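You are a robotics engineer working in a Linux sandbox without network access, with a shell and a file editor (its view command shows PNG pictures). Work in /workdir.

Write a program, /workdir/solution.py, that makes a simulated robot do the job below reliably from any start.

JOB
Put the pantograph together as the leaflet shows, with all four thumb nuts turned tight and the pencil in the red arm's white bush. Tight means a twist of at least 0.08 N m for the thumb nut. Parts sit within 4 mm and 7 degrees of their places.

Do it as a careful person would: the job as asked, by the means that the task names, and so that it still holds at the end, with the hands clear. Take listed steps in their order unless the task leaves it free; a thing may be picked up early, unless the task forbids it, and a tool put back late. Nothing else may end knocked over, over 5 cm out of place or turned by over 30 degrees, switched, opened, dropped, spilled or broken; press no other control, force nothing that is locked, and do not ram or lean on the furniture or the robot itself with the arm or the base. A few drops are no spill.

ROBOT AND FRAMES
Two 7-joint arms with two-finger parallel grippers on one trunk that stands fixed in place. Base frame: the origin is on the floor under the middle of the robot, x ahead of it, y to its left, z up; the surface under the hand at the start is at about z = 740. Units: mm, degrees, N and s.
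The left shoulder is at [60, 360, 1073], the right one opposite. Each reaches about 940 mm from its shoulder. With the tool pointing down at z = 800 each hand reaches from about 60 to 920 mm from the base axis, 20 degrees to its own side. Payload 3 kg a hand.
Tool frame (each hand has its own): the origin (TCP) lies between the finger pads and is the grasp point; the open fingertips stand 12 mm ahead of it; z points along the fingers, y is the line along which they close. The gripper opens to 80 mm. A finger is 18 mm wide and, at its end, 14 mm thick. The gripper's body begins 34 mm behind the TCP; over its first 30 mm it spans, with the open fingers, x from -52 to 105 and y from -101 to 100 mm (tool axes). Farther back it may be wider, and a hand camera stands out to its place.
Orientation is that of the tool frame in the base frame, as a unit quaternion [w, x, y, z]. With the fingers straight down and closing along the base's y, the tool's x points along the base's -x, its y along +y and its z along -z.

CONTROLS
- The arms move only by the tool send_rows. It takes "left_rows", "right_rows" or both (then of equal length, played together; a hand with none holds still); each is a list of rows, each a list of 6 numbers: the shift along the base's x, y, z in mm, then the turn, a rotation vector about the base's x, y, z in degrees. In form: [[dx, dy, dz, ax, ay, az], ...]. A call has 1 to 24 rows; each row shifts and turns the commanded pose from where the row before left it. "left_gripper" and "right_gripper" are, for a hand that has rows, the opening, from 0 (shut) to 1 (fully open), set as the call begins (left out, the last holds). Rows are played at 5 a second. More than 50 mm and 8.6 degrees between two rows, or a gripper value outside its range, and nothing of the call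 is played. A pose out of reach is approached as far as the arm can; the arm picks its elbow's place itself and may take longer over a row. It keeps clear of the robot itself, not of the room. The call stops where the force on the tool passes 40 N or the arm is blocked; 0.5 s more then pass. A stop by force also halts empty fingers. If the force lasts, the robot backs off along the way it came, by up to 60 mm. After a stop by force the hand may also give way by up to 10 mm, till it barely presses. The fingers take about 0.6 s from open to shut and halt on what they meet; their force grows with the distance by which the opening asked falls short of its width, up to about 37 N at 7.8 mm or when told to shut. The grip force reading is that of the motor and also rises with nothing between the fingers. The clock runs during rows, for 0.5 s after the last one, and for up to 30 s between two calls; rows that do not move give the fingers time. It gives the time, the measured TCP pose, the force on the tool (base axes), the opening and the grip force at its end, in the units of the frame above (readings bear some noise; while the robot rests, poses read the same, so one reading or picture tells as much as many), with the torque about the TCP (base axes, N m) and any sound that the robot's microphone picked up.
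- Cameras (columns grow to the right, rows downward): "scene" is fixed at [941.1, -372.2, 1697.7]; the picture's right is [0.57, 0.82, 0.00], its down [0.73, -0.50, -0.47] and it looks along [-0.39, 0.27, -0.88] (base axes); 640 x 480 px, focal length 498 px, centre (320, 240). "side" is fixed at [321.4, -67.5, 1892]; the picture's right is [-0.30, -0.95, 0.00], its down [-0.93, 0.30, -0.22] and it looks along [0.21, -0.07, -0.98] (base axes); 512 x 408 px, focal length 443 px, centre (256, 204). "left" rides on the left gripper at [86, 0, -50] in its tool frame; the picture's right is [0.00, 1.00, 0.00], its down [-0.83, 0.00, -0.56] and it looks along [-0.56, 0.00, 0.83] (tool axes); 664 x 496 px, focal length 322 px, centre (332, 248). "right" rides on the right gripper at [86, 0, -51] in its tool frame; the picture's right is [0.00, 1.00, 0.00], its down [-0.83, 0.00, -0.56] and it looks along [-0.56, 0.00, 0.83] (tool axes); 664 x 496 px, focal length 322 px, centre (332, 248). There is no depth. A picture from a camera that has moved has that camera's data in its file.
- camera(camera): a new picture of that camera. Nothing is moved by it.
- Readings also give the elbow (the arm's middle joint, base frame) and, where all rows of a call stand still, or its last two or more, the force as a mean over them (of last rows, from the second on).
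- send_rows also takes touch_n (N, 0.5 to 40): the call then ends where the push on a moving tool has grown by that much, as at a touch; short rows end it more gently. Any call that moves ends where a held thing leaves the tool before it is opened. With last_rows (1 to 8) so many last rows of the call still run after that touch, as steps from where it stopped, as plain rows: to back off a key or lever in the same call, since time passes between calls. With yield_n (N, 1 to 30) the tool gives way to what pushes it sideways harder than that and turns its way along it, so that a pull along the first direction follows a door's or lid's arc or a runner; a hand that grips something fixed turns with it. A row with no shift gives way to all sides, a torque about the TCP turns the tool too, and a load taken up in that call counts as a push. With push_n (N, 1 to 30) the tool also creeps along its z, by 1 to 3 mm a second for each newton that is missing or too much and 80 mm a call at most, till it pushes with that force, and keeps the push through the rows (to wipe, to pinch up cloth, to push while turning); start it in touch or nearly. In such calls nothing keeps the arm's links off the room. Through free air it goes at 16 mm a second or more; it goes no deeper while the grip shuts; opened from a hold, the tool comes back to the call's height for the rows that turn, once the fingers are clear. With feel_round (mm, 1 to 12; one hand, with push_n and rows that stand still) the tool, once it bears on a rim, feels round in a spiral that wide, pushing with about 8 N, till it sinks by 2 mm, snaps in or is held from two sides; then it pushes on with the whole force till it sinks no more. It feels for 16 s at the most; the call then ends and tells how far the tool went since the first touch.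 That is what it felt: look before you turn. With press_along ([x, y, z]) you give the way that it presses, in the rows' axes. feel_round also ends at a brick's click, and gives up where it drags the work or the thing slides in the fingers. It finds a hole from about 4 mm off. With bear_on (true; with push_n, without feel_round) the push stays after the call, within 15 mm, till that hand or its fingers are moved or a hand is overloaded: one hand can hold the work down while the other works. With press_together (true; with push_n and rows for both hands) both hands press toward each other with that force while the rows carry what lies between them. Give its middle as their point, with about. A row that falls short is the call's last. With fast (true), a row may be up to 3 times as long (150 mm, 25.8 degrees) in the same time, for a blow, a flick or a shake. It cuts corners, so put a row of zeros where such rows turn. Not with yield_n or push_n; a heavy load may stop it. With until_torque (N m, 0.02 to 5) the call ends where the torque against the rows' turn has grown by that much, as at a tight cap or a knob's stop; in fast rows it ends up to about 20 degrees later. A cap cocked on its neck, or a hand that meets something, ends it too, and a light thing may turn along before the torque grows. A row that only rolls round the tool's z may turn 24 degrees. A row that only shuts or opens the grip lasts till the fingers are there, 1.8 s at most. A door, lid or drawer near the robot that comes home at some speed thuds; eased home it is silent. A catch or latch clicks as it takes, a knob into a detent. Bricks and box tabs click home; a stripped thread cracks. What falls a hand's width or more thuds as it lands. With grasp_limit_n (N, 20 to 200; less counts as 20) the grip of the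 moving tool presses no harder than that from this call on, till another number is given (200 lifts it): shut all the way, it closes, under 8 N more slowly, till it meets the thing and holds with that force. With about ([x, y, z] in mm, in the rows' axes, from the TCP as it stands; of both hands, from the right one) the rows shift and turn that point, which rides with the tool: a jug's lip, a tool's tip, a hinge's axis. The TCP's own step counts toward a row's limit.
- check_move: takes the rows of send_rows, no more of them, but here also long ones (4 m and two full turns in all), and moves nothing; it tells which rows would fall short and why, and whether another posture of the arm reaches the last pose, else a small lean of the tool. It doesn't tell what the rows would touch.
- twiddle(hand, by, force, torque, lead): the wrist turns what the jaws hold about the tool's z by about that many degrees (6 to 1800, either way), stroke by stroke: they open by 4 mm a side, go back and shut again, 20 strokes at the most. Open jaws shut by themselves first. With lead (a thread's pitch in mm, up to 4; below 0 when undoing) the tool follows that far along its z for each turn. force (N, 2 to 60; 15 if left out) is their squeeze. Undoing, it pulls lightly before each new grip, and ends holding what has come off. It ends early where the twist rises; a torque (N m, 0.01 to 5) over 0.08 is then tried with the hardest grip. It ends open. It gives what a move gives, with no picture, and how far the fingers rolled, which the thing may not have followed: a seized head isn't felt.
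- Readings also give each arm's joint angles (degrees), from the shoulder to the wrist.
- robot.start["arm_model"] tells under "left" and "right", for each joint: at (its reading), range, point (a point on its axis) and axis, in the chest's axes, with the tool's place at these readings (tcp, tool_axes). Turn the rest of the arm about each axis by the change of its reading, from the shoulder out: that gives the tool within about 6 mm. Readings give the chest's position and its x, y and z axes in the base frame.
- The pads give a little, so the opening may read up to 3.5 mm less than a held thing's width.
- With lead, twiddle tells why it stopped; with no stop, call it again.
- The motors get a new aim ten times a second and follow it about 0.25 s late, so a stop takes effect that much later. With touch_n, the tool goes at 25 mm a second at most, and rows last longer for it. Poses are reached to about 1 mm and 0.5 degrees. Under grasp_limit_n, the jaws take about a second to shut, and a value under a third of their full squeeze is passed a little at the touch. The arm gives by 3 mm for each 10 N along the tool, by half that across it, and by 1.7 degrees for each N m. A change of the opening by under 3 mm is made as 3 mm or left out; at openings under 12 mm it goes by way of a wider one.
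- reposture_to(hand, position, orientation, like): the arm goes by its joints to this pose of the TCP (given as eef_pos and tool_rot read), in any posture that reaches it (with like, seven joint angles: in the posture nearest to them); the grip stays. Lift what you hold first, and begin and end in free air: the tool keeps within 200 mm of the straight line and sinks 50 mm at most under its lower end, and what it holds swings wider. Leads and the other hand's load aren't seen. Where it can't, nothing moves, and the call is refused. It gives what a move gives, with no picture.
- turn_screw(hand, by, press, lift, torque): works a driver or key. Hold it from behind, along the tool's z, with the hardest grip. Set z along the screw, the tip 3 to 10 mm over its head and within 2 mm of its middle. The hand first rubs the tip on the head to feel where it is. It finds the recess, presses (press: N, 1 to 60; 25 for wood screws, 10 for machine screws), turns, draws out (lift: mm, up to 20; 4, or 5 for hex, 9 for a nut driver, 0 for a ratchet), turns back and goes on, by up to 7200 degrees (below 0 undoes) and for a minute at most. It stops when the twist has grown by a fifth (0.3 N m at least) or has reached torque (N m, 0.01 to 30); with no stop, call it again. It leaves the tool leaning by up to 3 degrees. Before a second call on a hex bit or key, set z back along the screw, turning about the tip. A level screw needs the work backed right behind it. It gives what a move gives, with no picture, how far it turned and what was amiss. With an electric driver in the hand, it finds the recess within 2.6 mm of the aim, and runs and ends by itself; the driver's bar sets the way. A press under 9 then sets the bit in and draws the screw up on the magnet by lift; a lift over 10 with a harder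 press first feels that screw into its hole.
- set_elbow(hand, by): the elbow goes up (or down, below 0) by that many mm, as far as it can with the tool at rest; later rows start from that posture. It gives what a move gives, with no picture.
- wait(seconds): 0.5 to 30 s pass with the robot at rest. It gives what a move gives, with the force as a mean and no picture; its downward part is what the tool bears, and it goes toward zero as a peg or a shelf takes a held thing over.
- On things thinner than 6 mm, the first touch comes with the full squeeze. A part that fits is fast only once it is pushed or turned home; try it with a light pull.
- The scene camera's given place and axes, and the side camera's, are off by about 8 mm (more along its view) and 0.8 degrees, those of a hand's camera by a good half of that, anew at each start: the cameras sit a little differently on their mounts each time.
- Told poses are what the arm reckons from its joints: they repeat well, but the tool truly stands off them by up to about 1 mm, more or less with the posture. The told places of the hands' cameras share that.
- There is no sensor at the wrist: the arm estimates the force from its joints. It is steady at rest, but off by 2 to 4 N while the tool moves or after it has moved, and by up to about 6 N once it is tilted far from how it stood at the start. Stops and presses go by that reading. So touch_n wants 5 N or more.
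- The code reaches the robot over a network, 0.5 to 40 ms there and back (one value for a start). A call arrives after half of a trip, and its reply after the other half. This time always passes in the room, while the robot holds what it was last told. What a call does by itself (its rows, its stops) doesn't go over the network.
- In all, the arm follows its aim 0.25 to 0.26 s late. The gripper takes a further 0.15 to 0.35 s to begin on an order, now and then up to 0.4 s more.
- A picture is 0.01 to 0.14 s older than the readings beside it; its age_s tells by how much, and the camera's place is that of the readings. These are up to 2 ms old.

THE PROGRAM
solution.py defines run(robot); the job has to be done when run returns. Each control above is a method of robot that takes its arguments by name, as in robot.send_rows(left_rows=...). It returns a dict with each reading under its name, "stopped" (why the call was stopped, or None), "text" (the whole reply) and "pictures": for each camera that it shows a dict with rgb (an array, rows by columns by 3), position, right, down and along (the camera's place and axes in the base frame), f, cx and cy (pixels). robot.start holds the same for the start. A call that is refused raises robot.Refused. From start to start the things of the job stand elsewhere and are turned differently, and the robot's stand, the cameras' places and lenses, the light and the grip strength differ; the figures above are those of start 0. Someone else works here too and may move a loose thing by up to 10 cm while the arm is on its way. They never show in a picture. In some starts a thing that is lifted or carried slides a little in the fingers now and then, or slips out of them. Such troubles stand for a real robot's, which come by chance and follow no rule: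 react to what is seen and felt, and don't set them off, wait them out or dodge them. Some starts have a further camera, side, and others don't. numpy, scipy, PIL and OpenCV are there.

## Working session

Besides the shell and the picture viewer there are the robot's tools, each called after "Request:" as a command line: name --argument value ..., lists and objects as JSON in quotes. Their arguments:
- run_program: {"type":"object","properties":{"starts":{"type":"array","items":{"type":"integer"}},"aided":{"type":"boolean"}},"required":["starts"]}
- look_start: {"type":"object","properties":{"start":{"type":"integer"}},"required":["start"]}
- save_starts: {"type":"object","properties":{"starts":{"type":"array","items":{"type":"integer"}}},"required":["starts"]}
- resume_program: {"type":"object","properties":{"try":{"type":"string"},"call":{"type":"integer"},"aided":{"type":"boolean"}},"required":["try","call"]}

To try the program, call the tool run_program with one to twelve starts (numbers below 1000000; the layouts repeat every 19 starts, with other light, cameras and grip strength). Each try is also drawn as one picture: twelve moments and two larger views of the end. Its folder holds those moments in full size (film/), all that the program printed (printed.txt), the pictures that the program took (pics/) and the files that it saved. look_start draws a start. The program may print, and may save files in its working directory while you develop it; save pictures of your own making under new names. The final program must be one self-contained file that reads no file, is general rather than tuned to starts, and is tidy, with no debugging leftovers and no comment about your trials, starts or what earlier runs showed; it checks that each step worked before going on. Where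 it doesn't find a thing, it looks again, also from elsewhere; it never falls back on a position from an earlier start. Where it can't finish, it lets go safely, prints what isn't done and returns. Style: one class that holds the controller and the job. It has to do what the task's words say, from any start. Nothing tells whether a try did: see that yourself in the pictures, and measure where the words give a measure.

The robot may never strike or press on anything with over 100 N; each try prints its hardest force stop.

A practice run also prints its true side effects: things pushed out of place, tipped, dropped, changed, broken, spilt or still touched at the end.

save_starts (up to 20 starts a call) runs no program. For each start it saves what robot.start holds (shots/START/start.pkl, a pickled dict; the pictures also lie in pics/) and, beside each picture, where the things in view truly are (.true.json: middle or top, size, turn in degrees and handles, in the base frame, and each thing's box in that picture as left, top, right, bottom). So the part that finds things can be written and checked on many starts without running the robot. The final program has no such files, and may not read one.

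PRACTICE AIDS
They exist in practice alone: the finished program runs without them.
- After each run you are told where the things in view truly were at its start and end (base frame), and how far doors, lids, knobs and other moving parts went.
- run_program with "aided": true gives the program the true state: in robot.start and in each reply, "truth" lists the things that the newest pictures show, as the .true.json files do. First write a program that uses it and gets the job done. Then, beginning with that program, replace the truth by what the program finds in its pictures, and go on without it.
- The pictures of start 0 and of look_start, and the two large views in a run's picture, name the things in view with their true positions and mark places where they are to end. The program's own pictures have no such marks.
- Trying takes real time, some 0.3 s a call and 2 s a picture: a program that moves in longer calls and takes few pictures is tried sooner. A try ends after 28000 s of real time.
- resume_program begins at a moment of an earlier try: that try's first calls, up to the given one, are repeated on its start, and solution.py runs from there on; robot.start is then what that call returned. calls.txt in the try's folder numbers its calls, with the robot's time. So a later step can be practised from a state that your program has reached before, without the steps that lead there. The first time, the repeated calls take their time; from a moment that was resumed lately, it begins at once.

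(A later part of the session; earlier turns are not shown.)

```bash
cd /workdir && cat src/1_head.py
```

```text
"""Assembles the pantograph of the leaflet: studs, two layers of arms, thumb nuts, pencil.

Lengths are in mm and angles in degrees. A frame is a 4 x 4 matrix. A tool pose is the
vector [x, y, z, lean about x, lean about y, yaw]; at zero lean and yaw the fingers point
straight down and the hand camera is on the robot's side. A shape is a list of convex
parts, each a colour and its corner points; a flat part shows only on the side from which
its corners run anticlockwise.
"""
from contextlib import suppress
from itertools import product
from types import SimpleNamespace

import cv2
import numpy as np
from numpy.linalg import inv, norm
from scipy.ndimage import map_coordinates, maximum_filter
from scipy.optimize import least_squares
from scipy.spatial.transform import Rotation

# The robot.
SIDE = {"left": 1, "right": -1}
OTHER = {"left": "right", "right": "left"}
DOWN = np.diag([-1.0, 1.0, -1.0])
UP = np.array([0.0, 0.0, 1.0])
FULL_OPENING = 80.0
FINGERTIP = 12.0
CAMERA_PLACE = np.array([86.0, 0.0, -50.5])
CAMERA_AXES = Rotation.from_matrix(
    [[0.0, -0.827, -0.562], [1.0, 0.0, 0.0], [0.0, -0.562, 0.827]]).as_matrix()
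WRIST_BACK, WRIST_ASIDE, LONGEST_REACH, SHORTEST_REACH = 207.0, 88.0, 708.0, 308.0
PARKING = ((470.0, 500.0), (660.0, 540.0))
EASY_POSTURE = [-35.0, 0.0, 0.0, 135.0, 0.0, 45.0, -35.0]
HAND_BOXES = [((-24, -102, -100), (24, 102, -34)), ((-53, -19, -81), (-28, 19, -41)),
              ((64, -22, -84), (107, 22, -46)), ((-62, -98, -160), (62, 98, -108)),
              ((-58, -58, -290), (58, 58, -160))]
FINGER_BOXES = [((-9.5, 0, -8), (9.5, 14.5, 12)), ((-10, 0, -18), (10, 21, -8)),
                ((-11, 0, -34), (11, 27, -18))]

# The table and its colour: the logarithms of red over green and of green over blue.
TABLE_HEIGHT = 740.0
TABLE_TINT = np.array([-0.32, -0.035])
WORK_AREA = ((150.0, -750.0), (1100.0, 900.0))

# The board, in its own frame: origin on top of the nearest pocket, x away from the papers.
BOARD_THICKNESS = 14.0
BOARD_OUTLINE = ((-123.0, -185.0), (167.0, 185.0))
BLANK_PAPER, PICTURE = ((-116.0, -178.0), (-15.9, -5.9)), ((-107.0, 7.4), (-32.9, 112.5))
POCKETS = {"near": (0.0, 0.0), "left": (73.48, 75.0), "far": (146.97, 0.0), "right": (73.48, -75.0)}
PIVOT, BUSH, POST = (0.0, 150.0), (0.0, -150.0), (36.7, -112.5)
POCKET_HALF, POCKET_DEPTH = 8.35, 9.0

# The loose things. Studs, nuts and the pencil stand on their origins; arms lie along x.
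BLOCK_HALF, BLOCK_HEIGHT, CHAMFER, STUD_HEIGHT, PIN_RADIUS = 8.0, 21.0, 1.7, 46.0, 2.9
NUT_RADIUS, NUT_HEIGHT, NUT_BORE, THREAD_PITCH, THREAD_LENGTH = 12.4, 14.0, 3.1, 1.0, 6.5
HUB_RADIUS, HUB_HEIGHT = 7.0, 4.0
LINK, ARM_HALF, ARM_THICKNESS, ARM_END, ARM_BORE, BUSH_RADIUS = 105.0, 9.0, 7.0, 11.0, 3.4, 8.2
ARM_HOLES = {"short arm": (-LINK / 2, LINK / 2), "plain arm": (-LINK, 0.0, LINK), "red arm": (-LINK, 0.0, LINK)}
PENCIL_LENGTH, PENCIL_RADIUS, PENCIL_CONE, COLLAR_RADIUS, COLLAR = 60.0, 3.8, 12.0, 8.0, (25.4, 41.4)
HOLDER_HALF, HOLDER_HEIGHT = (47.0, 72.0), 12.0
REST_HEIGHT = 15.0
LEAFLET_HALF, LEAFLET_LENGTH, LEAFLET_SLOPE, LEAFLET_RISE = 210.0, 297.0, 62.0, 3.0


# ---------------------------------------------------------------------- geometry

def turn(vector):
    """Rotation matrix of a rotation vector."""
    return Rotation.from_rotvec(np.radians(vector)).as_matrix()


def turn_z(angle):
    return turn([0.0, 0.0, angle])


def heading(vector):
    return float(np.degrees(np.arctan2(vector[1], vector[0])))


def wrap(angle, period=360.0):
    return (angle + period / 2) % period - period / 2


def unit(vector):
    return np.asarray(vector, float) / np.maximum(norm(vector, axis=-1, keepdims=True), 1e-9)


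def ramp(value, zero, one):
    return np.clip((value - zero) / (one - zero), 0, 1)


def frame(origin=(0.0, 0.0, 0.0), axes=np.eye(3)):
    matrix = np.eye(4)
    matrix[:3, :3], matrix[:3, 3] = axes, origin
    return matrix


def carry(place, points):
    """Takes points from a frame's coordinates to those of its parent."""
    return np.asarray(points, float) @ place[:3, :3].T + place[:3, 3]


def nudged(place, step, axes=np.eye(3)):
    """Shifts a frame and turns it about its origin; the step is given along the axes."""
    return frame(place[:3, 3] + axes @ step[:3], turn(axes @ step[3:]) @ place[:3, :3])


def is_upright(place):
    return place[2, 2] > 0.7


def pose_at(point, yaw=0.0, lean=(0.0, 0.0)):
    return np.array([*point, *lean, yaw], float)


def axes_of(pose):
    return turn([pose[3], pose[4], 0.0]) @ turn_z(pose[5]) @ DOWN


def frame_of(pose):
    return frame(pose[:3], axes_of(pose))


def pose_of(tool, near_yaw):
    axis = np.cross(-UP, tool[:3, 2])
    lean = unit(axis)[:2] * np.degrees(np.arctan2(norm(axis), -tool[2, 2]))
    yaw = heading(-turn([*lean, 0.0]).T @ tool[:3, 0])
    return pose_at(tool[:3, 3], near_yaw + wrap(yaw - near_yaw), lean)


def shifted(pose, shift):
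    return pose + np.r_[shift, 0.0, 0.0, 0.0]


def brick(low, high):
    return np.array(list(product(*zip(low, high))), float)


def sheet(low, high, z):
    return np.array([[low[0], low[1], z], [high[0], low[1], z], [high[0], high[1], z], [low[0], high[1], z]], float)


def square(half, z, at=(0.0, 0.0)):
    return sheet(np.subtract(at, half), np.add(at, half), z)


def disc(radius, z, at=(0.0, 0.0)):
    angles = np.radians(np.arange(0, 360, 12))
    return np.c_[at[0] + radius * np.cos(angles), at[1] + radius * np.sin(angles), np.full(len(angles), z)]


def rod(radius, low, high, at=(0.0, 0.0)):
    return np.vstack([disc(radius, low, at), disc(radius, high, at)])


def box_surface(low, high, spacing):
    ticks = [np.linspace(a, b, int(np.ceil((b - a) / spacing)) + 1) for a, b in zip(low, high)]
    points = np.stack(np.meshgrid(*ticks), -1).reshape(-1, 3)
    return points[(np.isclose(points, low) | np.isclose(points, high)).any(1)]


def solid(place, points):
    """A brick or a rod, set in a frame."""
    low, high = points.min(0), points.max(0)
    return SimpleNamespace(centre=carry(place, (low + high) / 2), axes=place[:3, :3], half=(high - low) / 2,
                           round=len(points) > 8, corners=carry(place, points))


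def solids(kind, place):
    return [solid(place, points) for points in BODIES[kind]]


def distance_to(body, points):
    local = (points - body.centre) @ body.axes
    beyond = np.abs(local) - body.half
    if body.round:
        beyond = np.c_[norm(local[:, :2], axis=1) - body.half[0], beyond[:, 2]]
    return norm(np.maximum(beyond, 0), axis=1) + np.minimum(beyond.max(1), 0)


def arm_shape(kind, colour):
    """An arm's bar and its holes or bush."""
    half = ARM_HOLES[kind][-1] + ARM_END
    bores = [(None, disc(ARM_BORE, ARM_THICKNESS, (x, 0))) for x in ARM_HOLES[kind]]
    if kind == "red arm":
        bores[-1] = ("white", disc(BUSH_RADIUS, ARM_THICKNESS, (LINK, 0)))
    return [(colour, brick((-half, -ARM_HALF, 0), (half, ARM_HALF, ARM_THICKNESS)))] + bores


HAND_POINTS = np.vstack([box_surface(low, high, 12 if high[2] > -100 else 25) for low, high in HAND_BOXES])
FINGER_POINTS = np.vstack([box_surface(low, high, 4) for low, high in FINGER_BOXES])
FINGER_OUTLINE = np.vstack([brick(*FINGER_BOXES[0]), brick((-12, 5, -45), (12, 45, -28))])
SHAPES = {
    "stud": [("black", np.vstack([square(BLOCK_HALF - CHAMFER, 0), square(BLOCK_HALF, 2.5),
                                  square(BLOCK_HALF, BLOCK_HEIGHT)])),
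             ("grey", np.vstack([rod(PIN_RADIUS, BLOCK_HEIGHT, STUD_HEIGHT - 1), disc(2.0, STUD_HEIGHT)]))],
    "nut": [("brass", disc(NUT_RADIUS, NUT_HEIGHT)), (None, disc(NUT_BORE, NUT_HEIGHT)),
            ("brass", disc(NUT_RADIUS, HUB_HEIGHT)[::-1]), (None, disc(HUB_RADIUS, 0)[::-1]),
            (None, disc(NUT_BORE, 0)[::-1])],
    "pencil": [("wood", np.vstack([disc(1.2, 3), disc(PENCIL_RADIUS, PENCIL_CONE)])),
               ("red", rod(PENCIL_RADIUS, PENCIL_CONE, COLLAR[0])), ("brass", rod(COLLAR_RADIUS, *COLLAR)),
               ("red", rod(PENCIL_RADIUS, COLLAR[1], PENCIL_LENGTH))],
    "short arm": arm_shape("short arm", "pale"),
    "plain arm": arm_shape("plain arm", "pale"),
    "red arm": arm_shape("red arm", "red"),
    "board": [("wood", sheet(*BOARD_OUTLINE, 0)), ("white", sheet(*BLANK_PAPER, 0.5)), ("white", sheet(*PICTURE, 0.5))]
    + [(None, square(POCKET_HALF, 0, at)) for at in POCKETS.values()],
    "holder": [("wood", sheet(np.negative(HOLDER_HALF), HOLDER_HALF, HOLDER_HEIGHT))],
    "leaflet": [("white", sheet((0, -LEAFLET_HALF), (LEAFLET_LENGTH, LEAFLET_HALF), 0))],
}
BODIES = {
    "stud": [brick((-BLOCK_HALF, -BLOCK_HALF, 0), (BLOCK_HALF, BLOCK_HALF, BLOCK_HEIGHT)),
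             rod(PIN_RADIUS, BLOCK_HEIGHT, STUD_HEIGHT)],
    "nut": [rod(NUT_RADIUS, 0, NUT_HEIGHT)],
    "pencil": [rod(PENCIL_RADIUS, 0, PENCIL_LENGTH), rod(COLLAR_RADIUS, *COLLAR)],
    **{kind: [SHAPES[kind][0][1]] for kind in ARM_HOLES},
    "board": [brick((*BOARD_OUTLINE[0], -BOARD_THICKNESS), (*BOARD_OUTLINE[1], 0.5))],
    "fittings": [rod(6.5, 0, 19, POST), rod(13, 0, 12, PIVOT), rod(3, 12, 27, PIVOT),
                 brick((10, 185, -14), (34, 208, -6)), brick((10, -208, -14), (34, -185, -6))],
    "holder": [brick((*np.negative(HOLDER_HALF), 0), (*HOLDER_HALF, HOLDER_HEIGHT)), brick((-32, -40, 0), (32, 40, 32))],
    "wall": [brick((-1000, 0, -100), (2000, 500, 1000))],
    "leaflet": [brick((-2, -LEAFLET_HALF - 2, -70), (LEAFLET_LENGTH + 4, LEAFLET_HALF + 2, 1))],
}
LOAD_POINTS = {kind: np.vstack([box_surface(body.min(0), body.max(0), 8) for body in BODIES[kind]])
               for kind in ("stud", "nut", "pencil", *ARM_HOLES)}
LEAST_SCORE = {"stud": 0.5, "nut": 0.55, "pencil": 0.43, "short arm": 0.6, "plain arm": 0.6, "red arm": 0.55}
FALLEN_SCORE = {"stud": 0.42, "nut": 0.5, "pencil": 0.35, "short arm": 0.33, "plain arm": 0.33, "red arm": 0.4}
SURVEY_POSES = [[(hand, pose_at([x, SIDE[hand] * y, TABLE_HEIGHT + 345], 0, (0, lean))) for hand, x, y, lean in poses] for poses in (
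    [("right", 660, 360, 0), ("right", 510, 330, 20), ("left", 560, 60, 12), ("left", 660, 360, 0), ("left", 510, 330, 20)],
    [("left", 680, 150, 20), ("left", 420, 150, 10), ("right", 680, 150, 20), ("right", 420, 150, 10)])]
SEARCH_ANGLES = [((15, -35), (15, 35)), ((35, 0), (0, 0)), ((20, -70), (20, 70))]
RESTING_TILTS = {"stud": (0, 20, 40, 70, 90, 110), "nut": (0, 20, 40, 65, 90, 115, 140, 160, 180), "pencil": (0, 50, 70, 90, 110, 130)}
HOVER = 70.0
AROUND = range(0, 360, 15)
LEANS = [(0, pitch) for pitch in (0, -15, 15, -28, 28, -42, 42)] + list(product((-10, 10), (0, -15, 15)))
LYING = {"stud": SimpleNamespace(length=STUD_HEIGHT, thick=BLOCK_HEIGHT / 2, thin=(36,), width=2 * PIN_RADIUS),
         "pencil": SimpleNamespace(length=PENCIL_LENGTH, thick=np.mean(COLLAR), thin=(53, 14), width=2 * PENCIL_RADIUS)}
HANDOVER = {"stud": SimpleNamespace(handle=37.0, width=2 * PIN_RADIUS, lean=45, yaws=(90, 90), height=135),
            "pencil": SimpleNamespace(handle=56.5, width=2 * PENCIL_RADIUS, lean=45, yaws=(90, 90), height=135),
            "nut": SimpleNamespace(handle=15.0, width=2 * NUT_RADIUS, lean=90, yaws=(-45, 45), height=180)}
UPSIDE_DOWN = frame(NUT_HEIGHT * UP, turn([180, 0, 0]))
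TIGHT = 0.2
TIME_LIMIT = 6000.0
STAGING = [(-66.0, -92.0), (-66.0, -45.0), (-66.0, -140.0)]


def thing_at(kind, place, score=1.0, in_depth=False):
    """A part of the pantograph; in_depth tells that its height and slant were measured, not assumed."""
    return SimpleNamespace(kind=kind, place=place, score=score, in_depth=in_depth)


def lowest_of(kind, place):
    return min(body.corners[:, 2].min() for body in solids(kind, place))


def righting(kind, attitude):
    """The rotation vector that takes a thing to the nearest attitude in which it can rest."""
    axis = np.argmax(np.abs(attitude[2]))
    if kind in ("nut", "pencil") and axis != 2:
        upward = unit(UP - attitude[:, 2] * attitude[2, 2])
    else:
        upward = attitude[:, axis] * np.sign(attitude[2, axis])
    return Rotation.align_vectors([UP], [upward])[0].as_rotvec(degrees=True)


def slant(thing):
    return norm(righting(thing.kind, thing.place[:3, :3]))


def sits_in(thing, goal):
    """Whether a thing is in a goal's seat; a nut may be anywhere on its thread."""
    seat, play = goal.seats[0], THREAD_LENGTH * (goal.kind == "nut")
    shift = (thing.place - seat)[:3, 3]
    is_square = thing.kind not in ARM_HOLES or any(thing.place[:3, 0] @ seat[:3, 0] > 0.995 for seat in goal.seats)
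    return (thing.kind == goal.kind and thing.place[2, 2] > 0.97 and is_square
            and norm(shift[:2]) < 4 and -3 - play < shift[2] < 3)


def require(condition, trouble):
    if not condition:
        raise RuntimeError(trouble)
```

```bash
cd /workdir && cat src/2_vision.py
```

```text
# ---------------------------------------------------------------------- pictures

def table_tint(pictures):
    """The colour cast of a camera, from the table's colour in its pictures."""
    logs = np.log(np.vstack([cv2.blur(rgb, (5, 5))[::6, ::6].reshape(-1, 3) for rgb in pictures]) + 4.0)
    tints = -np.diff(logs, axis=1)[logs[:, 1] > np.log(40)]
    warm, yellow = np.median(tints[tints[:, 0] < np.percentile(tints[:, 0], 5) + 0.1], axis=0) - TABLE_TINT
    return np.exp([warm, 0.0, -yellow])


def feature_maps(rgb):
    """How much each pixel has of each colour, and its edge as a vector of twice its angle."""
    logs = np.log(cv2.GaussianBlur(rgb, (0, 0), 0.8) + 4)
    warm, yellow, light = logs[..., 0] - logs[..., 1], logs[..., 1] - logs[..., 2], np.exp(logs[..., 0])
    grey = ramp(warm, -0.2, -0.1) * ramp(warm, 0.45, 0.3) * ramp(yellow, 0.25, 0.15)
    wood = ramp(yellow, 0.18, 0.3) * ramp(yellow, 0.95, 0.75) * ramp(warm, 0.0, 0.08) * ramp(warm, 0.7, 0.55)
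    glare = ramp(light, 190, 215) * ramp(yellow - 5 * np.abs(warm) + 0.3, 0.2, 0.4) * ramp(yellow, 0.1, 0.2)
    dx, dy = (cv2.Sobel(logs, -1, *order, scale=1 / 8) for order in ((1, 0), (0, 1)))
    strength = (dx ** 2 + dy ** 2).sum(-1) + 0.006
    return {"table": ramp(warm, -0.1, -0.22), "grey": grey, "wood": wood,
            "black": ramp(warm, -0.06, 0.06) * ramp(warm, 0.75, 0.55) * ramp(yellow, 0.3, 0.18) * ramp(light, 150, 110),
            "white": grey * ramp(warm, 0.2, 0.12) * ramp(light, 80, 120),
            "pale": wood * ramp(warm - 0.6 * yellow, 0.1, 0.02),
            "brass": np.maximum(ramp(yellow, 0.7, 0.95) * ramp(warm, 0.8, 0.6), glare),
            "red": ramp(warm, 0.5, 0.8) * ramp(yellow, 0.6, 0.4),
            "cos": (dx ** 2 - dy ** 2).sum(-1) / strength, "sin": 2 * (dx * dy).sum(-1) / strength}


def make_view(rgb, camera, focal, centre, seen):
    """A picture with its camera's frame; seen marks the pixels that may be used."""
    rgb = rgb.astype(np.float32)
    return SimpleNamespace(rgb=rgb, camera=camera, focal=focal, centre=np.array(centre), seen=seen,
                           maps=feature_maps(rgb))


def altered(record, **changes):
    return SimpleNamespace(**{**vars(record), **changes})


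def project(view, points):
    """Pixels of points; those behind the camera land far outside the picture."""
    local = (points - view.camera[:3, 3]) @ view.camera[:3, :3]
    return view.focal * local[..., :2] / np.maximum(local[..., 2:], 1.0) + view.centre


def lift(view, pixels, point, normal=UP):
    """The points of a plane that these pixels show."""
    slopes = (pixels - view.centre) / view.focal
    rays = np.concatenate([slopes, np.ones_like(slopes[..., :1])], -1) @ view.camera[:3, :3].T
    return view.camera[:3, 3] + rays * ((point - view.camera[:3, 3]) @ normal / (rays @ normal))[..., None]


def sample(image, pixels):
    return map_coordinates(image, [pixels[..., 1], pixels[..., 0]], order=1, output=np.float32)


def hiding(view, bodies, margin=2):
    """The view without what these convex bodies cover."""
    seen = view.seen.copy()
    for corners in bodies:
        dense = np.linspace(corners[:, None], corners[None], 6).reshape(-1, 3) if len(corners) <= 8 else corners
        ahead = dense[(dense - view.camera[:3, 3]) @ view.camera[:3, 2] > 8]
        if len(ahead) > 2:
            hull = cv2.convexHull(np.round(project(view, ahead)).astype(np.int32))
            cv2.fillConvexPoly(seen, hull, 0)
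            cv2.polylines(seen, [hull], True, 0, 2 * margin + 1)
    return altered(view, seen=seen)


def from_above(views, level, step):
    """The work area at one height, put together from several views as if seen from far above."""
    (left, top), (right, bottom) = WORK_AREA
    grid = np.stack(np.broadcast_arrays(np.arange(left, right, step), np.arange(bottom, top, -step)[:, None], level), -1)
    total, count = 0.0, 0.0
    for view in views:
        pixels = project(view, grid).astype(np.float32)
        weight = cv2.remap(view.seen, pixels, None, cv2.INTER_NEAREST)[..., None].astype(np.float32)
        total = total + weight * cv2.remap(view.rgb, pixels, None, cv2.INTER_LINEAR, borderMode=cv2.BORDER_REPLICATE)
        count = count + weight
    camera = frame([left, bottom, level + 1e6], np.diag([1.0, -1.0, -1.0]))
    return make_view(total / np.maximum(count, 1), camera, 1e6 / step, (0, 0),
                     cv2.erode((count[..., 0] > 0).astype(np.uint8), np.ones((5, 5))))


def facing(shape, eye):
    """The parts of a shape, less the flat ones that are turned away from an eye."""
    sight = eye - shape[0][1][0]
    return [(colour, corners) for colour, corners in shape
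            if np.ptp(corners[:, 2]) > 0 or np.cross(*np.diff(corners[:3], axis=0)) @ sight >= 0] or shape


def outline(view, shape, place, spacing=2.0):
    """Points along the rims of a shape's parts, with pixels and outward normals, less those it hides itself."""
    rims, eye = [], carry(inv(place), view.camera[:3, 3])
    for colour, corners in facing(shape, eye):
        hull = None
        if np.ptp(corners[:, 2]) > 0:
            hull = project(view, carry(place, corners)).astype(np.float32)
            order = cv2.convexHull(hull, returnPoints=False)[:, 0]
            corners, hull = corners[order], hull[order]
        loop = np.vstack([corners, corners[:1]])
        lengths = np.r_[0, np.cumsum(norm(np.diff(loop, axis=0), axis=1))]
        count = int(np.clip(lengths[-1] / spacing, 12, 300))
        stations = (np.arange(count) + 0.5) * lengths[-1] / count
        points, ahead = (np.stack([np.interp(s, lengths, c) for c in loop.T], -1) for s in (stations, stations + 0.05))
        middle = corners.mean(0)
        pixels, ahead, inner = project(view, carry(place, [points, ahead, points + 0.01 * (middle - points)]))
        normals = unit(ahead - pixels) @ [[0, 1], [-1, 0]]
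        normals *= np.sign(((pixels - inner) * normals).sum(1, keepdims=True))
        rims.append(SimpleNamespace(colour=colour, points=points, pixels=pixels, normals=normals, hull=hull,
                                    depth=norm(middle - eye)))
    for rim, other in product(rims, rims):
        if rim.hull is not None and other.hull is not None and other.depth < rim.depth:
            sides = np.roll(other.hull, -1, axis=0) - other.hull
            offsets = rim.pixels[:, None] - other.hull
            crossing = sides[:, 0] * offsets[..., 1] - sides[:, 1] * offsets[..., 0]
            keep = (crossing.min(1) < 0) & (crossing.max(1) > 0)
            rim.points, rim.pixels, rim.normals = rim.points[keep], rim.pixels[keep], rim.normals[keep]
    return rims


def response(view, rims, reach, gap=2.0):
    """How well the rims match colours and edges, for each shift of up to reach pixels (columns, rows)."""
    reach, size = np.broadcast_to(reach, 2), np.array(view.seen.shape[::-1])
    marks, total = {}, 0.0
    for rim in rims:
        shown = ((rim.pixels >= 0) & (rim.pixels < size)).all(1)
        pixels, normals = rim.pixels[shown], rim.normals[shown]
        if len(pixels):
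            total += np.sqrt(len(pixels))
            share = np.ones(len(pixels)) / np.sqrt(len(pixels)) / (2 if rim.colour else 1)
            marks.setdefault("cos", []).append(np.c_[pixels, share * (2 * normals[:, 0] ** 2 - 1)])
            marks.setdefault("sin", []).append(np.c_[pixels, share * 2 * normals.prod(1)])
            for side in (-1, 1) if rim.colour else ():
                marks.setdefault(rim.colour, []).append(np.c_[pixels + side * gap * normals, -side * share])
    scores = np.zeros(2 * reach[::-1] + 1, np.float32)
    for name, rows in marks.items():
        spots, weights = np.round(np.vstack(rows)[:, :2]).astype(int), np.vstack(rows)[:, 2]
        kernel = np.zeros(np.ptp(spots, axis=0)[::-1] + 1, np.float32)
        np.add.at(kernel, tuple((spots - spots.min(0)).T[::-1]), weights / total)
        low, high = spots.min(0) - reach, spots.max(0) + reach + 1
        start, end = np.maximum(low, 0), np.minimum(high, size)
        inside = np.s_[start[1]:end[1], start[0]:end[0]]
        window = np.pad(view.maps[name][inside] * view.seen[inside], np.c_[start - low, high - end][::-1])
        scores += cv2.matchTemplate(window, kernel, cv2.TM_CCORR)
    return scores


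def slid(view, shape, place, shift, normal=UP):
    """The frame moved in a plane so that the shape's picture shifts by so many pixels."""
    middle = carry(place, shape[0][1].mean(0))
    return frame(lift(view, project(view, middle) + shift, middle, normal) - middle) @ place


def align(view, shape, places, reach, normal=UP):
    """The score and frame of the best match of a shape near any of these frames."""
    matches = []
    for place in places:
        scores = response(view, outline(view, shape, place), reach)
        _, score, _, spot = cv2.minMaxLoc(cv2.GaussianBlur(scores, (3, 3), 0))
        matches.append((score, slid(view, shape, place, np.subtract(spot, reach), normal)))
    return max(matches, key=lambda match: match[0])


def spot_flat(above, shape, level, yaws, count=1):
    """The scores and frames of the best matches of a flat shape in a view from above."""
    reach = np.array(above.seen.shape[::-1]) // 2
    places = [frame(lift(above, reach, level * UP), turn_z(yaw)) for yaw in yaws]
    scores = np.array([response(above, outline(above, shape, place, 5.0), reach, 1.5) for place in places])
    best = scores.max(0)
    rows, columns = np.nonzero(best == maximum_filter(best, 9))
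    top = np.argsort(-best[rows, columns])[:count]
    return [(best[row, column], slid(above, shape, places[scores[:, row, column].argmax()], (column, row) - reach))
            for row, column in zip(rows[top], columns[top])]


def edge_matches(view, shape, place, reach):
    """The rim points that have an edge within reach pixels, those edges' pixels and the normals."""
    rims = outline(view, shape, place, 1.5)
    points, pixels, normals = (np.vstack([getattr(rim, name) for rim in rims]) for name in ("points", "pixels", "normals"))
    steps = np.arange(-reach - 1.25, reach + 1.3, 0.5)
    lines = pixels[:, None] + steps[:, None] * normals[:, None]
    usable = sample(view.seen, lines).min(1) > 0.99
    points, pixels, normals, lines = points[usable], pixels[usable], normals[usable], lines[usable]
    beside = (normals @ [[0, 1], [-1, 0]])[:, None]
    profile = np.stack([sum(sample(view.rgb[..., channel], lines + k * beside) for k in (-1, 0, 1)) / 3
                        for channel in range(3)], -1)
    slope, offsets = norm(profile[:, 3:] - profile[:, :-3], axis=-1), steps[3:] - 0.75
    peaks = (slope[:, 1:-1] >= slope[:, :-2]) & (slope[:, 1:-1] > slope[:, 2:]) & (slope[:, 1:-1] > 7)
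    best = (peaks * slope[:, 1:-1] / (1 + (offsets[1:-1] / reach) ** 2)).argmax(1) + 1
    before, at, after = (slope[np.arange(len(best)), best + k] for k in (-1, 0, 1))
    offset = offsets[best] + 0.25 * (before - after) / np.minimum(before - 2 * at + after, -1e-6)
    found = peaks.any(1)
    return points[found], (pixels + offset[:, None] * normals)[found], normals[found]


def misfit(view, place, matches):
    points, pixels, normals = matches
    return ((project(view, carry(place, points)) - pixels) * normals).sum(1)


def softened(errors, scale):
    """Errors reshaped so that outliers count little in a least squares fit."""
    return np.sign(errors) * scale * np.sqrt(np.log1p((errors / scale) ** 2))


def refine(views, shape, start, give, axes=np.eye(3), reaches=(4, 2.5, 1.5)):
    """Fits a shape's frame to the edges; give is how far it may be off in each shift and turn."""
    step, give = np.zeros(6), np.array(give, float)
    for reach in reaches:
        matches = [edge_matches(view, shape, nudged(start, step, axes), reach) for view in views]

        def errors(step):
            place = nudged(start, step, axes)
            return np.concatenate([softened(misfit(view, place, found), reach / 3)
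                                   for view, found in zip(views, matches)] + [step / give])

        step = least_squares(errors, step, x_scale=give, max_nfev=8, ftol=1e-4).x
    return nudged(start, step, axes)


def calibrate(near_views, far_views, board):
    """Fits the board's frame and a hand camera's true place on its mount; also gives the error in pixels."""
    shape, give = SHAPES["board"], np.array([20, 20, 5, 0.05, 0.05, 5, 10, 10, 15, 1, 1, 1])
    guesses = [nudged(board, np.array([0, 0, z, 0, 0, 0])) for z in range(-21, 22, 3)]
    matches = []
    for view in near_views:
        place = refine([view], shape, align(view, shape, guesses, 45)[1], (3, 3, 3, 1, 1, 1), reaches=(8, 5, 3, 2))
        matches.append(edge_matches(view, shape, place, 2))

    def posed(step):
        mount = nudged(np.eye(4), step[6:])
        return [altered(view, camera=view.told @ mount) for view in near_views + far_views], nudged(board, step[:6])

    def errors(step, scale):
        views, place = posed(step)
        return np.concatenate([softened(misfit(view, place, found), scale)
                               for view, found in zip(views, matches)] + [step / give])

    step = np.zeros(12)
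    for scale, reach in ((5, 2.5), (1, 6), (3, 4), (1, 2.5), (0.6, 2.5)):
        step = least_squares(errors, step, x_scale=give, args=(scale,), max_nfev=15, ftol=1e-4).x
        views, place = posed(step)
        matches = [edge_matches(view, shape, place, reach) for view in views]
    return place, nudged(np.eye(4), step[6:]), np.median(np.abs(errors(step, 5)))


def table_top(view, margin=0):
    """The pixels within the table's outline, by so many pixels at least."""
    bare = cv2.erode((view.maps["table"] * view.seen > 0.5).astype(np.uint8), np.ones((5, 5)))
    top = np.zeros_like(bare)
    if bare.any():
        cv2.fillConvexPoly(top, cv2.convexHull(cv2.findNonZero(bare)), 1)
    return cv2.erode(top, np.ones((2 * margin + 1, 2 * margin + 1)))


def blobs(view, colour):
    """The middles and radii, in pixels, of the patches of a colour."""
    patch = cv2.morphologyEx((view.maps[colour] * view.seen > 0.5).astype(np.uint8), cv2.MORPH_OPEN, np.ones((2, 2)))
    patch = cv2.morphologyEx(patch, cv2.MORPH_CLOSE, np.ones((3, 3)))
    cv2.drawContours(patch, cv2.findContours(patch, cv2.RETR_EXTERNAL, cv2.CHAIN_APPROX_SIMPLE)[0], -1, 1, cv2.FILLED)
    depth = cv2.GaussianBlur(cv2.distanceTransform(patch, cv2.DIST_L2, 5), (0, 0), 1.0)
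    found = []
    for row, column in sorted(zip(*np.nonzero((depth > 1.5) & (depth == maximum_filter(depth, 7)))), key=lambda at: -depth[at]):
        if all(norm(spot - (column, row)) > 1.3 * radius for spot, radius in found):
            found.append((np.array([column, row], float), depth[row, column]))
    return found


def shows(view, point, margin=10):
    """Whether a point lies in the picture, by so many pixels at least."""
    pixel = project(view, point)
    return bool((pixel > margin).all() and (pixel < np.array(view.seen.shape[::-1]) - margin).all())


def match_score(view, shape, place, reach=1):
    return float(response(view, outline(view, shape, place), reach).max())


def lying(point, along):
    """The frames of a thing that lies in any direction, with this point so far along its axis."""
    return [frame(point, turn_z(yaw) @ turn([0, -90, 0])) @ frame(-along * UP) for yaw in range(0, 360, 15)]


def middle_of(kind, place):
    return carry(place, BODIES[kind][0].mean(0))


def distinct(things):
    """Of things that would take up the same room, only the first of the highest score."""
    kept = []
    for thing in sorted(things, key=lambda thing: -thing.score):
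        if not any(overlap(thing, other) for other in kept):
            kept.append(thing)
    return kept


def overlap(one, other, margin=3.0):
    return min(distance_to(body, middle_of(a.kind, a.place)[None])[0]
               for a, b in ((one, other), (other, one)) for body in solids(b.kind, b.place)) < margin


def shown_part(view, shape, place):
    """The share of a shape's outline that is in the picture and not covered."""
    return float(sample(view.seen, np.vstack([rim.pixels for rim in outline(view, shape, place)])).mean())


def arm_score(view, kind, place):
    """The match of an arm, held down by the worst match of its ends and holes."""
    half = ARM_HOLES[kind][-1] + ARM_END
    ends = [(None, sheet((x - 0.01, 1 - ARM_HALF), (x + 0.01, ARM_HALF - 1), ARM_THICKNESS)) for x in (-half, half)]
    parts = [match_score(view, [part], place, 2) for part in SHAPES[kind] + ends if shown_part(view, [part], place) > 0.9]
    return min(match_score(view, SHAPES[kind], place), min(parts, default=1) + 0.2)


def is_wrong_way(view, place):
    """Whether a close view shows a nut's hub where its flat face should be, or the other way round."""
    eye = carry(inv(place), view.camera[:3, 3])
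    if norm(eye) > 220 or abs(unit(eye)[2]) < 0.6:
        return False
    rings = np.array([disc(radius, NUT_HEIGHT if eye[2] > 0 else HUB_HEIGHT) for radius in np.linspace(5, 10.2, 5)])
    light = cv2.GaussianBlur(view.rgb[..., 0] + view.rgb[..., 1], (0, 0), 0.7)
    steps = np.diff(np.log(sample(light, project(view, carry(place, rings))) + 8), axis=0)
    return (np.percentile(np.abs(steps).max(0), 75) > 0.2) == (eye[2] > 0)


def score_of(view, kind, place):
    """How well a thing matches a view; a stud matches no better than its block."""
    if kind in ARM_HOLES:
        return arm_score(view, kind, place)
    if kind == "nut" and is_wrong_way(view, place):
        return 0.0
    return min(match_score(view, shape, place) for shape in [SHAPES[kind]] + [SHAPES[kind][:1]] * (kind == "stud"))


def small_guesses(kind, views, table):
    """For each patch of its colour that two views agree on, the frames that a small thing may have there."""
    colour, along = ("black", BLOCK_HEIGHT / 2) if kind == "stud" else ("brass", NUT_HEIGHT / 2)
    to_middle = frame(-(np.mean(COLLAR) if kind == "pencil" else along) * UP)
    attitudes = [turn_z(yaw) @ turn([0, -tilt, 0]) for tilt, yaw in product(RESTING_TILTS[kind], range(0, 360, 20))]
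    others = np.array([pixel for pixel, _ in blobs(views[1], colour)] + [(-1e3, -1e3)])
    for pixel, radius in blobs(views[0], colour):
        ray = np.array([lift(views[0], pixel, (table + height) * UP) for height in range(4, 64)])
        gaps = norm(project(views[1], ray)[:, None] - others, axis=2).min(1)
        point = ray[gaps.argmin()]
        if gaps.min() < radius and 3 < radius * norm(point - views[0].camera[:3, 3]) / views[0].focal < 20:
            yield [frame(point, attitude) @ to_middle for attitude in attitudes]


def arm_guesses(kind, view, table):
    """For each bar in a view that may be an arm, its frames with the ends at any heights."""
    level, half = table + 22, ARM_HOLES[kind][-1]
    above = from_above([view], level + ARM_THICKNESS, 3.0)
    for _, flat in spot_flat(above, SHAPES[kind], level, range(0, 360 if kind == "red arm" else 180, 3), 8):
        pixels, frames = project(view, carry(flat, [(-half, 0, 0), (half, 0, 0)])), []
        for heights in product(range(0, 61, 10), repeat=2):
            first, last = (lift(view, pixel, (table + height) * UP) for pixel, height in zip(pixels, heights))
            pitch = np.degrees(np.arcsin(unit(last - first)[2]))
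            if abs(pitch) < 30:
                frames.append(frame((first + last) / 2, turn_z(heading(last - first)) @ turn([0, -pitch, 0])))
        yield frames


def fit_in_depth(kind, views, guesses):
    """The thing near any of these frames that suits two views best, free in height and slant."""
    shape, reach = SHAPES[kind], 16 if kind in ARM_HOLES else 5
    matches = [align(views[0], shape, [guess], reach) for guess in guesses]
    matches.sort(key=lambda match: -match[0] - match_score(views[1], shape, match[1], 6))
    places = [refine(views, shape, place, (4, 4, 4, 8, 8, 8), reaches=(6, 4, 2.5, 1.5)) for _, place in matches[:3]]
    return max((thing_at(kind, place, np.mean([score_of(view, kind, place) for view in views]), True)
                for place in places), key=lambda thing: thing.score)
```

```bash
cd /workdir && cat src/3_motion.py
```

```text
class PantographJob:
    """The controller of both arms and the job that they do."""

    def __init__(self, robot):
        self.robot = robot
        self.reading = robot.start
        self.troubles = (RuntimeError, robot.Refused)
        chest = np.array(robot.start["chest position"], float)
        self.shoulder = {hand: chest + robot.start["arm_model"][hand]["point"][0] for hand in SIDE}
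        self.bias = {hand: [np.zeros(3)] for hand in SIDE}
        self.offset = {hand: np.zeros(3) for hand in SIDE}
        self.mount = {hand: np.eye(4) for hand in SIDE}
        self.tint = {hand: np.ones(3) for hand in SIDE}
        self.held = {hand: None for hand in SIDE}
        self.table = TABLE_HEIGHT
        self.board = self.leaflet = self.holder = self.wall = None
        self.loose, self.fitted, self.goals = [], [], []
        self.missed = None
        self.plan, self.failed, self.looks, self.patience = None, [], 1, 0

    # ------------------------------------------------------------------ moving

    def pose(self, hand):
        w, x, y, z = self.reading[hand + "_tool_rot"]
        point = self.reading[hand + "_eef_pos"] + np.mean(self.bias[hand][-12:], axis=0) + self.offset[hand]
        near_yaw = heading(point - self.shoulder[hand]) + SIDE[hand] * self.reading[hand + "_joint angles"][6]
        return pose_of(frame(point, Rotation.from_quat([x, y, z, w]).as_matrix()), near_yaw)

    def pose_for(self, hand, tool):
        """The pose of a tool frame, with the yaw that lies in the wrist's range."""
        return pose_of(tool, heading(tool[:3, 3] - self.shoulder[hand]) - 45 * SIDE[hand])

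    def opening(self, hand):
        return self.reading[hand + "_opening"]

    def send(self, hand, rows, opening=None, **options):
        """Plays rows; returns why they were stopped, or None."""
        if opening is not None:
            options[hand + "_gripper"] = float(np.clip(opening / FULL_OPENING, 0, 1))
        rows = np.round(rows, 3).tolist()
        for first in range(0, len(rows), 24):
            self.reading = self.robot.send_rows(**{hand + "_rows": rows[first:first + 24]}, **options)
            if self.reading["stopped"]:
                break
        self.check_hold(hand)
        return self.reading["stopped"]

    def check_hold(self, hand):
        """Notices when the fingers have lost what they held."""
        held = self.held[hand]
        if held and self.opening(hand) < max(2.0, held.width / 2):
            self.held[hand], self.missed = None, self.pose(hand)[:3]
            raise RuntimeError(f"the {held.kind} slipped out of the fingers")

    def set_fingers(self, hand, opening):
        """Opens or shuts the fingers; a jolt may halt them, so they get up to three orders."""
        any(not self.send(hand, [np.zeros(6)], opening) for _ in range(3))

    def move(self, hand, *goals, step=36.0, **options):
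        """Moves through poses in straight lines; returns why it was stopped, or None."""
        rows, last = [], self.pose(hand)
        for goal in goals:
            change = goal - last
            count = int(np.ceil(max(norm(change[:3]) / step, norm(change[3:]) / 7.5, 1e-6)))
            path = np.linspace(last, goal, count + 1)
            rows += [np.r_[b[:3] - a[:3], Rotation.from_matrix(axes_of(b) @ axes_of(a).T).as_rotvec(degrees=True)]
                     for a, b in zip(path, path[1:])]
            last = goal
        return self.send(hand, rows + [np.zeros(6)], **options)

    def miss(self, hand, goal):
        """How far the tool is off a pose; a degree counts as two millimetres."""
        change = goal - self.pose(hand)
        return max(norm(change[:3]), 2 * norm(change[3:]))

    def settle(self, hand, goal, within=0.6):
        """Corrects the last bit that the joints' friction leaves."""
        for _ in range(4):
            if self.miss(hand, goal) < within or self.move(hand, goal, step=10):
                break
        return self.miss(hand, goal) < 3

    def strain(self, hand, pose):
        """Grows from 0 in an easy posture to 1 at the limits of reach and wrist turn."""
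        along = axes_of(pose)[:, 2]
        outward = pose[:3] - WRIST_BACK * along - self.shoulder[hand]
        reach = norm(outward - WRIST_ASIDE * unit(outward - along * (outward @ along)))
        cramp = 1 - (norm(outward) - SHORTEST_REACH) / 60
        wrist_turn = abs(SIDE[hand] * (pose[5] - heading(outward)) + 45) + 20 * max(cramp, 0)
        return max(0.0, 1 - (LONGEST_REACH - reach) / 90, cramp, 1 - (148 - wrist_turn) / 50)

    def clearance(self, hand, pose, opening, obstacles, load=None):
        """Least distance of the fingers, a load and (with a margin) the hand from the obstacles."""
        axes = axes_of(pose)
        finger = FINGER_POINTS + [0, opening / 2, 0]
        near = np.vstack([finger, finger * [1, -1, 1]] + ([] if load is None else [load])) @ axes.T + pose[:3]
        wrist = pose[:3] - WRIST_BACK * axes[:, 2]
        forearm = wrist + np.outer(np.arange(60, 361, 50), unit(self.shoulder[hand] - wrist))
        body = np.vstack([HAND_POINTS @ axes.T + pose[:3], forearm - 60 * UP,
                          forearm + 60 * np.cross(unit(forearm[1] - forearm[0]), UP),
                          forearm - 60 * np.cross(unit(forearm[1] - forearm[0]), UP)])
        least = min(60.0, body[:, 2].min() - self.table - 4, near[:, 2].min() - self.table)
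        for points, margin in ((near, 0.0), (body, 4.0)):
            low, high = points.min(0), points.max(0)
            for box in obstacles:
                extent = np.abs(box.axes) @ box.half
                if np.maximum(low - box.centre - extent, box.centre - extent - high).max() < least + margin:
                    least = min(least, distance_to(box, points).min() - margin)
        return least

    def route(self, hand, goal):
        """Poses that lead to the goal over the things on the table and clear of the leaflet and the other hand."""
        start, held = self.pose(hand), self.held[hand]
        obstacles = self.obstacles() + self.hand_solids(OTHER[hand])
        load = carry(held.grip, LOAD_POINTS[held.kind]) if held else None

        def room(pose):
            return self.clearance(hand, pose, self.opening(hand), obstacles, load) if self.strain(hand, pose) < 1.3 else -9.0

        wanted = min(12.0, room(start) - 1, room(goal) - 1)
        top = max(start[2], goal[2])
        best, best_room = None, min(1.0, wanted)
        for back, height in product((0, 70, 150, 260), (top, top + 45, self.table + 330)):
            way = self.detour(start, goal, back, height)
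            least = np.inf
            for a, b in zip([start] + way, way):
                count = int(max(norm((b - a)[:3]) / 20, norm((b - a)[3:]) / 10)) + 2
                least = min([least] + [room(pose) for pose in np.linspace(a, b, count)[1:]])
                if least < min(wanted, best_room):
                    break
            if least >= wanted:
                return way
            if least > best_room:
                best, best_room = way, least
        require(best is not None, f"the {hand} hand found no clear way")
        return best

    @staticmethod
    def detour(start, goal, back, height):
        """Corners of a way that rises to a height and draws back toward the robot."""
        sides = []
        for end in (start, goal):
            corners = []
            if height > end[2] + 5:
                end = shifted(end, [0, 0, height - end[2]])
                corners.append(end)
            if back and end[0] > 390:
                corners.append(shifted(end, [-min(back, end[0] - 380), 0, 0]))
            sides.append(corners)
        return sides[0] + sides[1][::-1] + [goal]

    def hand_solids(self, hand):
        tool = frame_of(self.pose(hand))
        return [solid(tool, brick(*box)) for box in HAND_BOXES + [((-10, -60, -34), (10, 60, FINGERTIP))]]

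    def elbow_swing(self, hand):
        return abs(self.reading[hand + "_joint angles"][2])

    def travel(self, hand, goal, opening=None):
        """Takes an empty hand to a pose in free air, once the other hand has made room."""
        if self.leaflet is not None:
            self.park(OTHER[hand], goal)
            if self.elbow_swing(hand) > 70:
                self.park(hand)
        self.go(hand, goal, opening)

    def go(self, hand, goal, opening=None):
        require(not self.move(hand, *self.route(hand, goal), opening=opening), f"the {hand} hand was stopped on its way")
        if 35 < self.elbow_swing(hand) < 90 and self.strain(hand, goal) < 0.7:
            self.reading = self.robot.set_elbow(hand=hand, by=200)
        require(self.settle(hand, goal, within=2.0), f"the {hand} hand did not get to its goal")

    def park(self, hand, clear_of=np.zeros(6)):
        """Takes a hand aside, and there untwists its arm if the shoulder has turned over."""
        spots = [pose_at([x, SIDE[hand] * y, self.table + 230]) for x, y in PARKING]
        parked = max(spots, key=lambda spot: min(300, norm((spot - clear_of)[:2])))
        if self.miss(hand, parked) > 10:
            self.go(hand, parked)
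        if self.elbow_swing(hand) > 50:
            with suppress(self.robot.Refused):
                self.reading = self.robot.reposture_to(hand=hand, position=self.reading[hand + "_eef_pos"],
                                                       orientation=self.reading[hand + "_tool_rot"], like=EASY_POSTURE)

    def rise(self, hand, height):
        self.move(hand, shifted(self.pose(hand), height * UP), step=15)

    def lower(self, hand, goal, step):
        """Goes down gently until it touches something; gives the height left to the goal."""
        self.move(hand, goal, step=step, touch_n=6)
        return self.pose(hand)[2] - goal[2]
```

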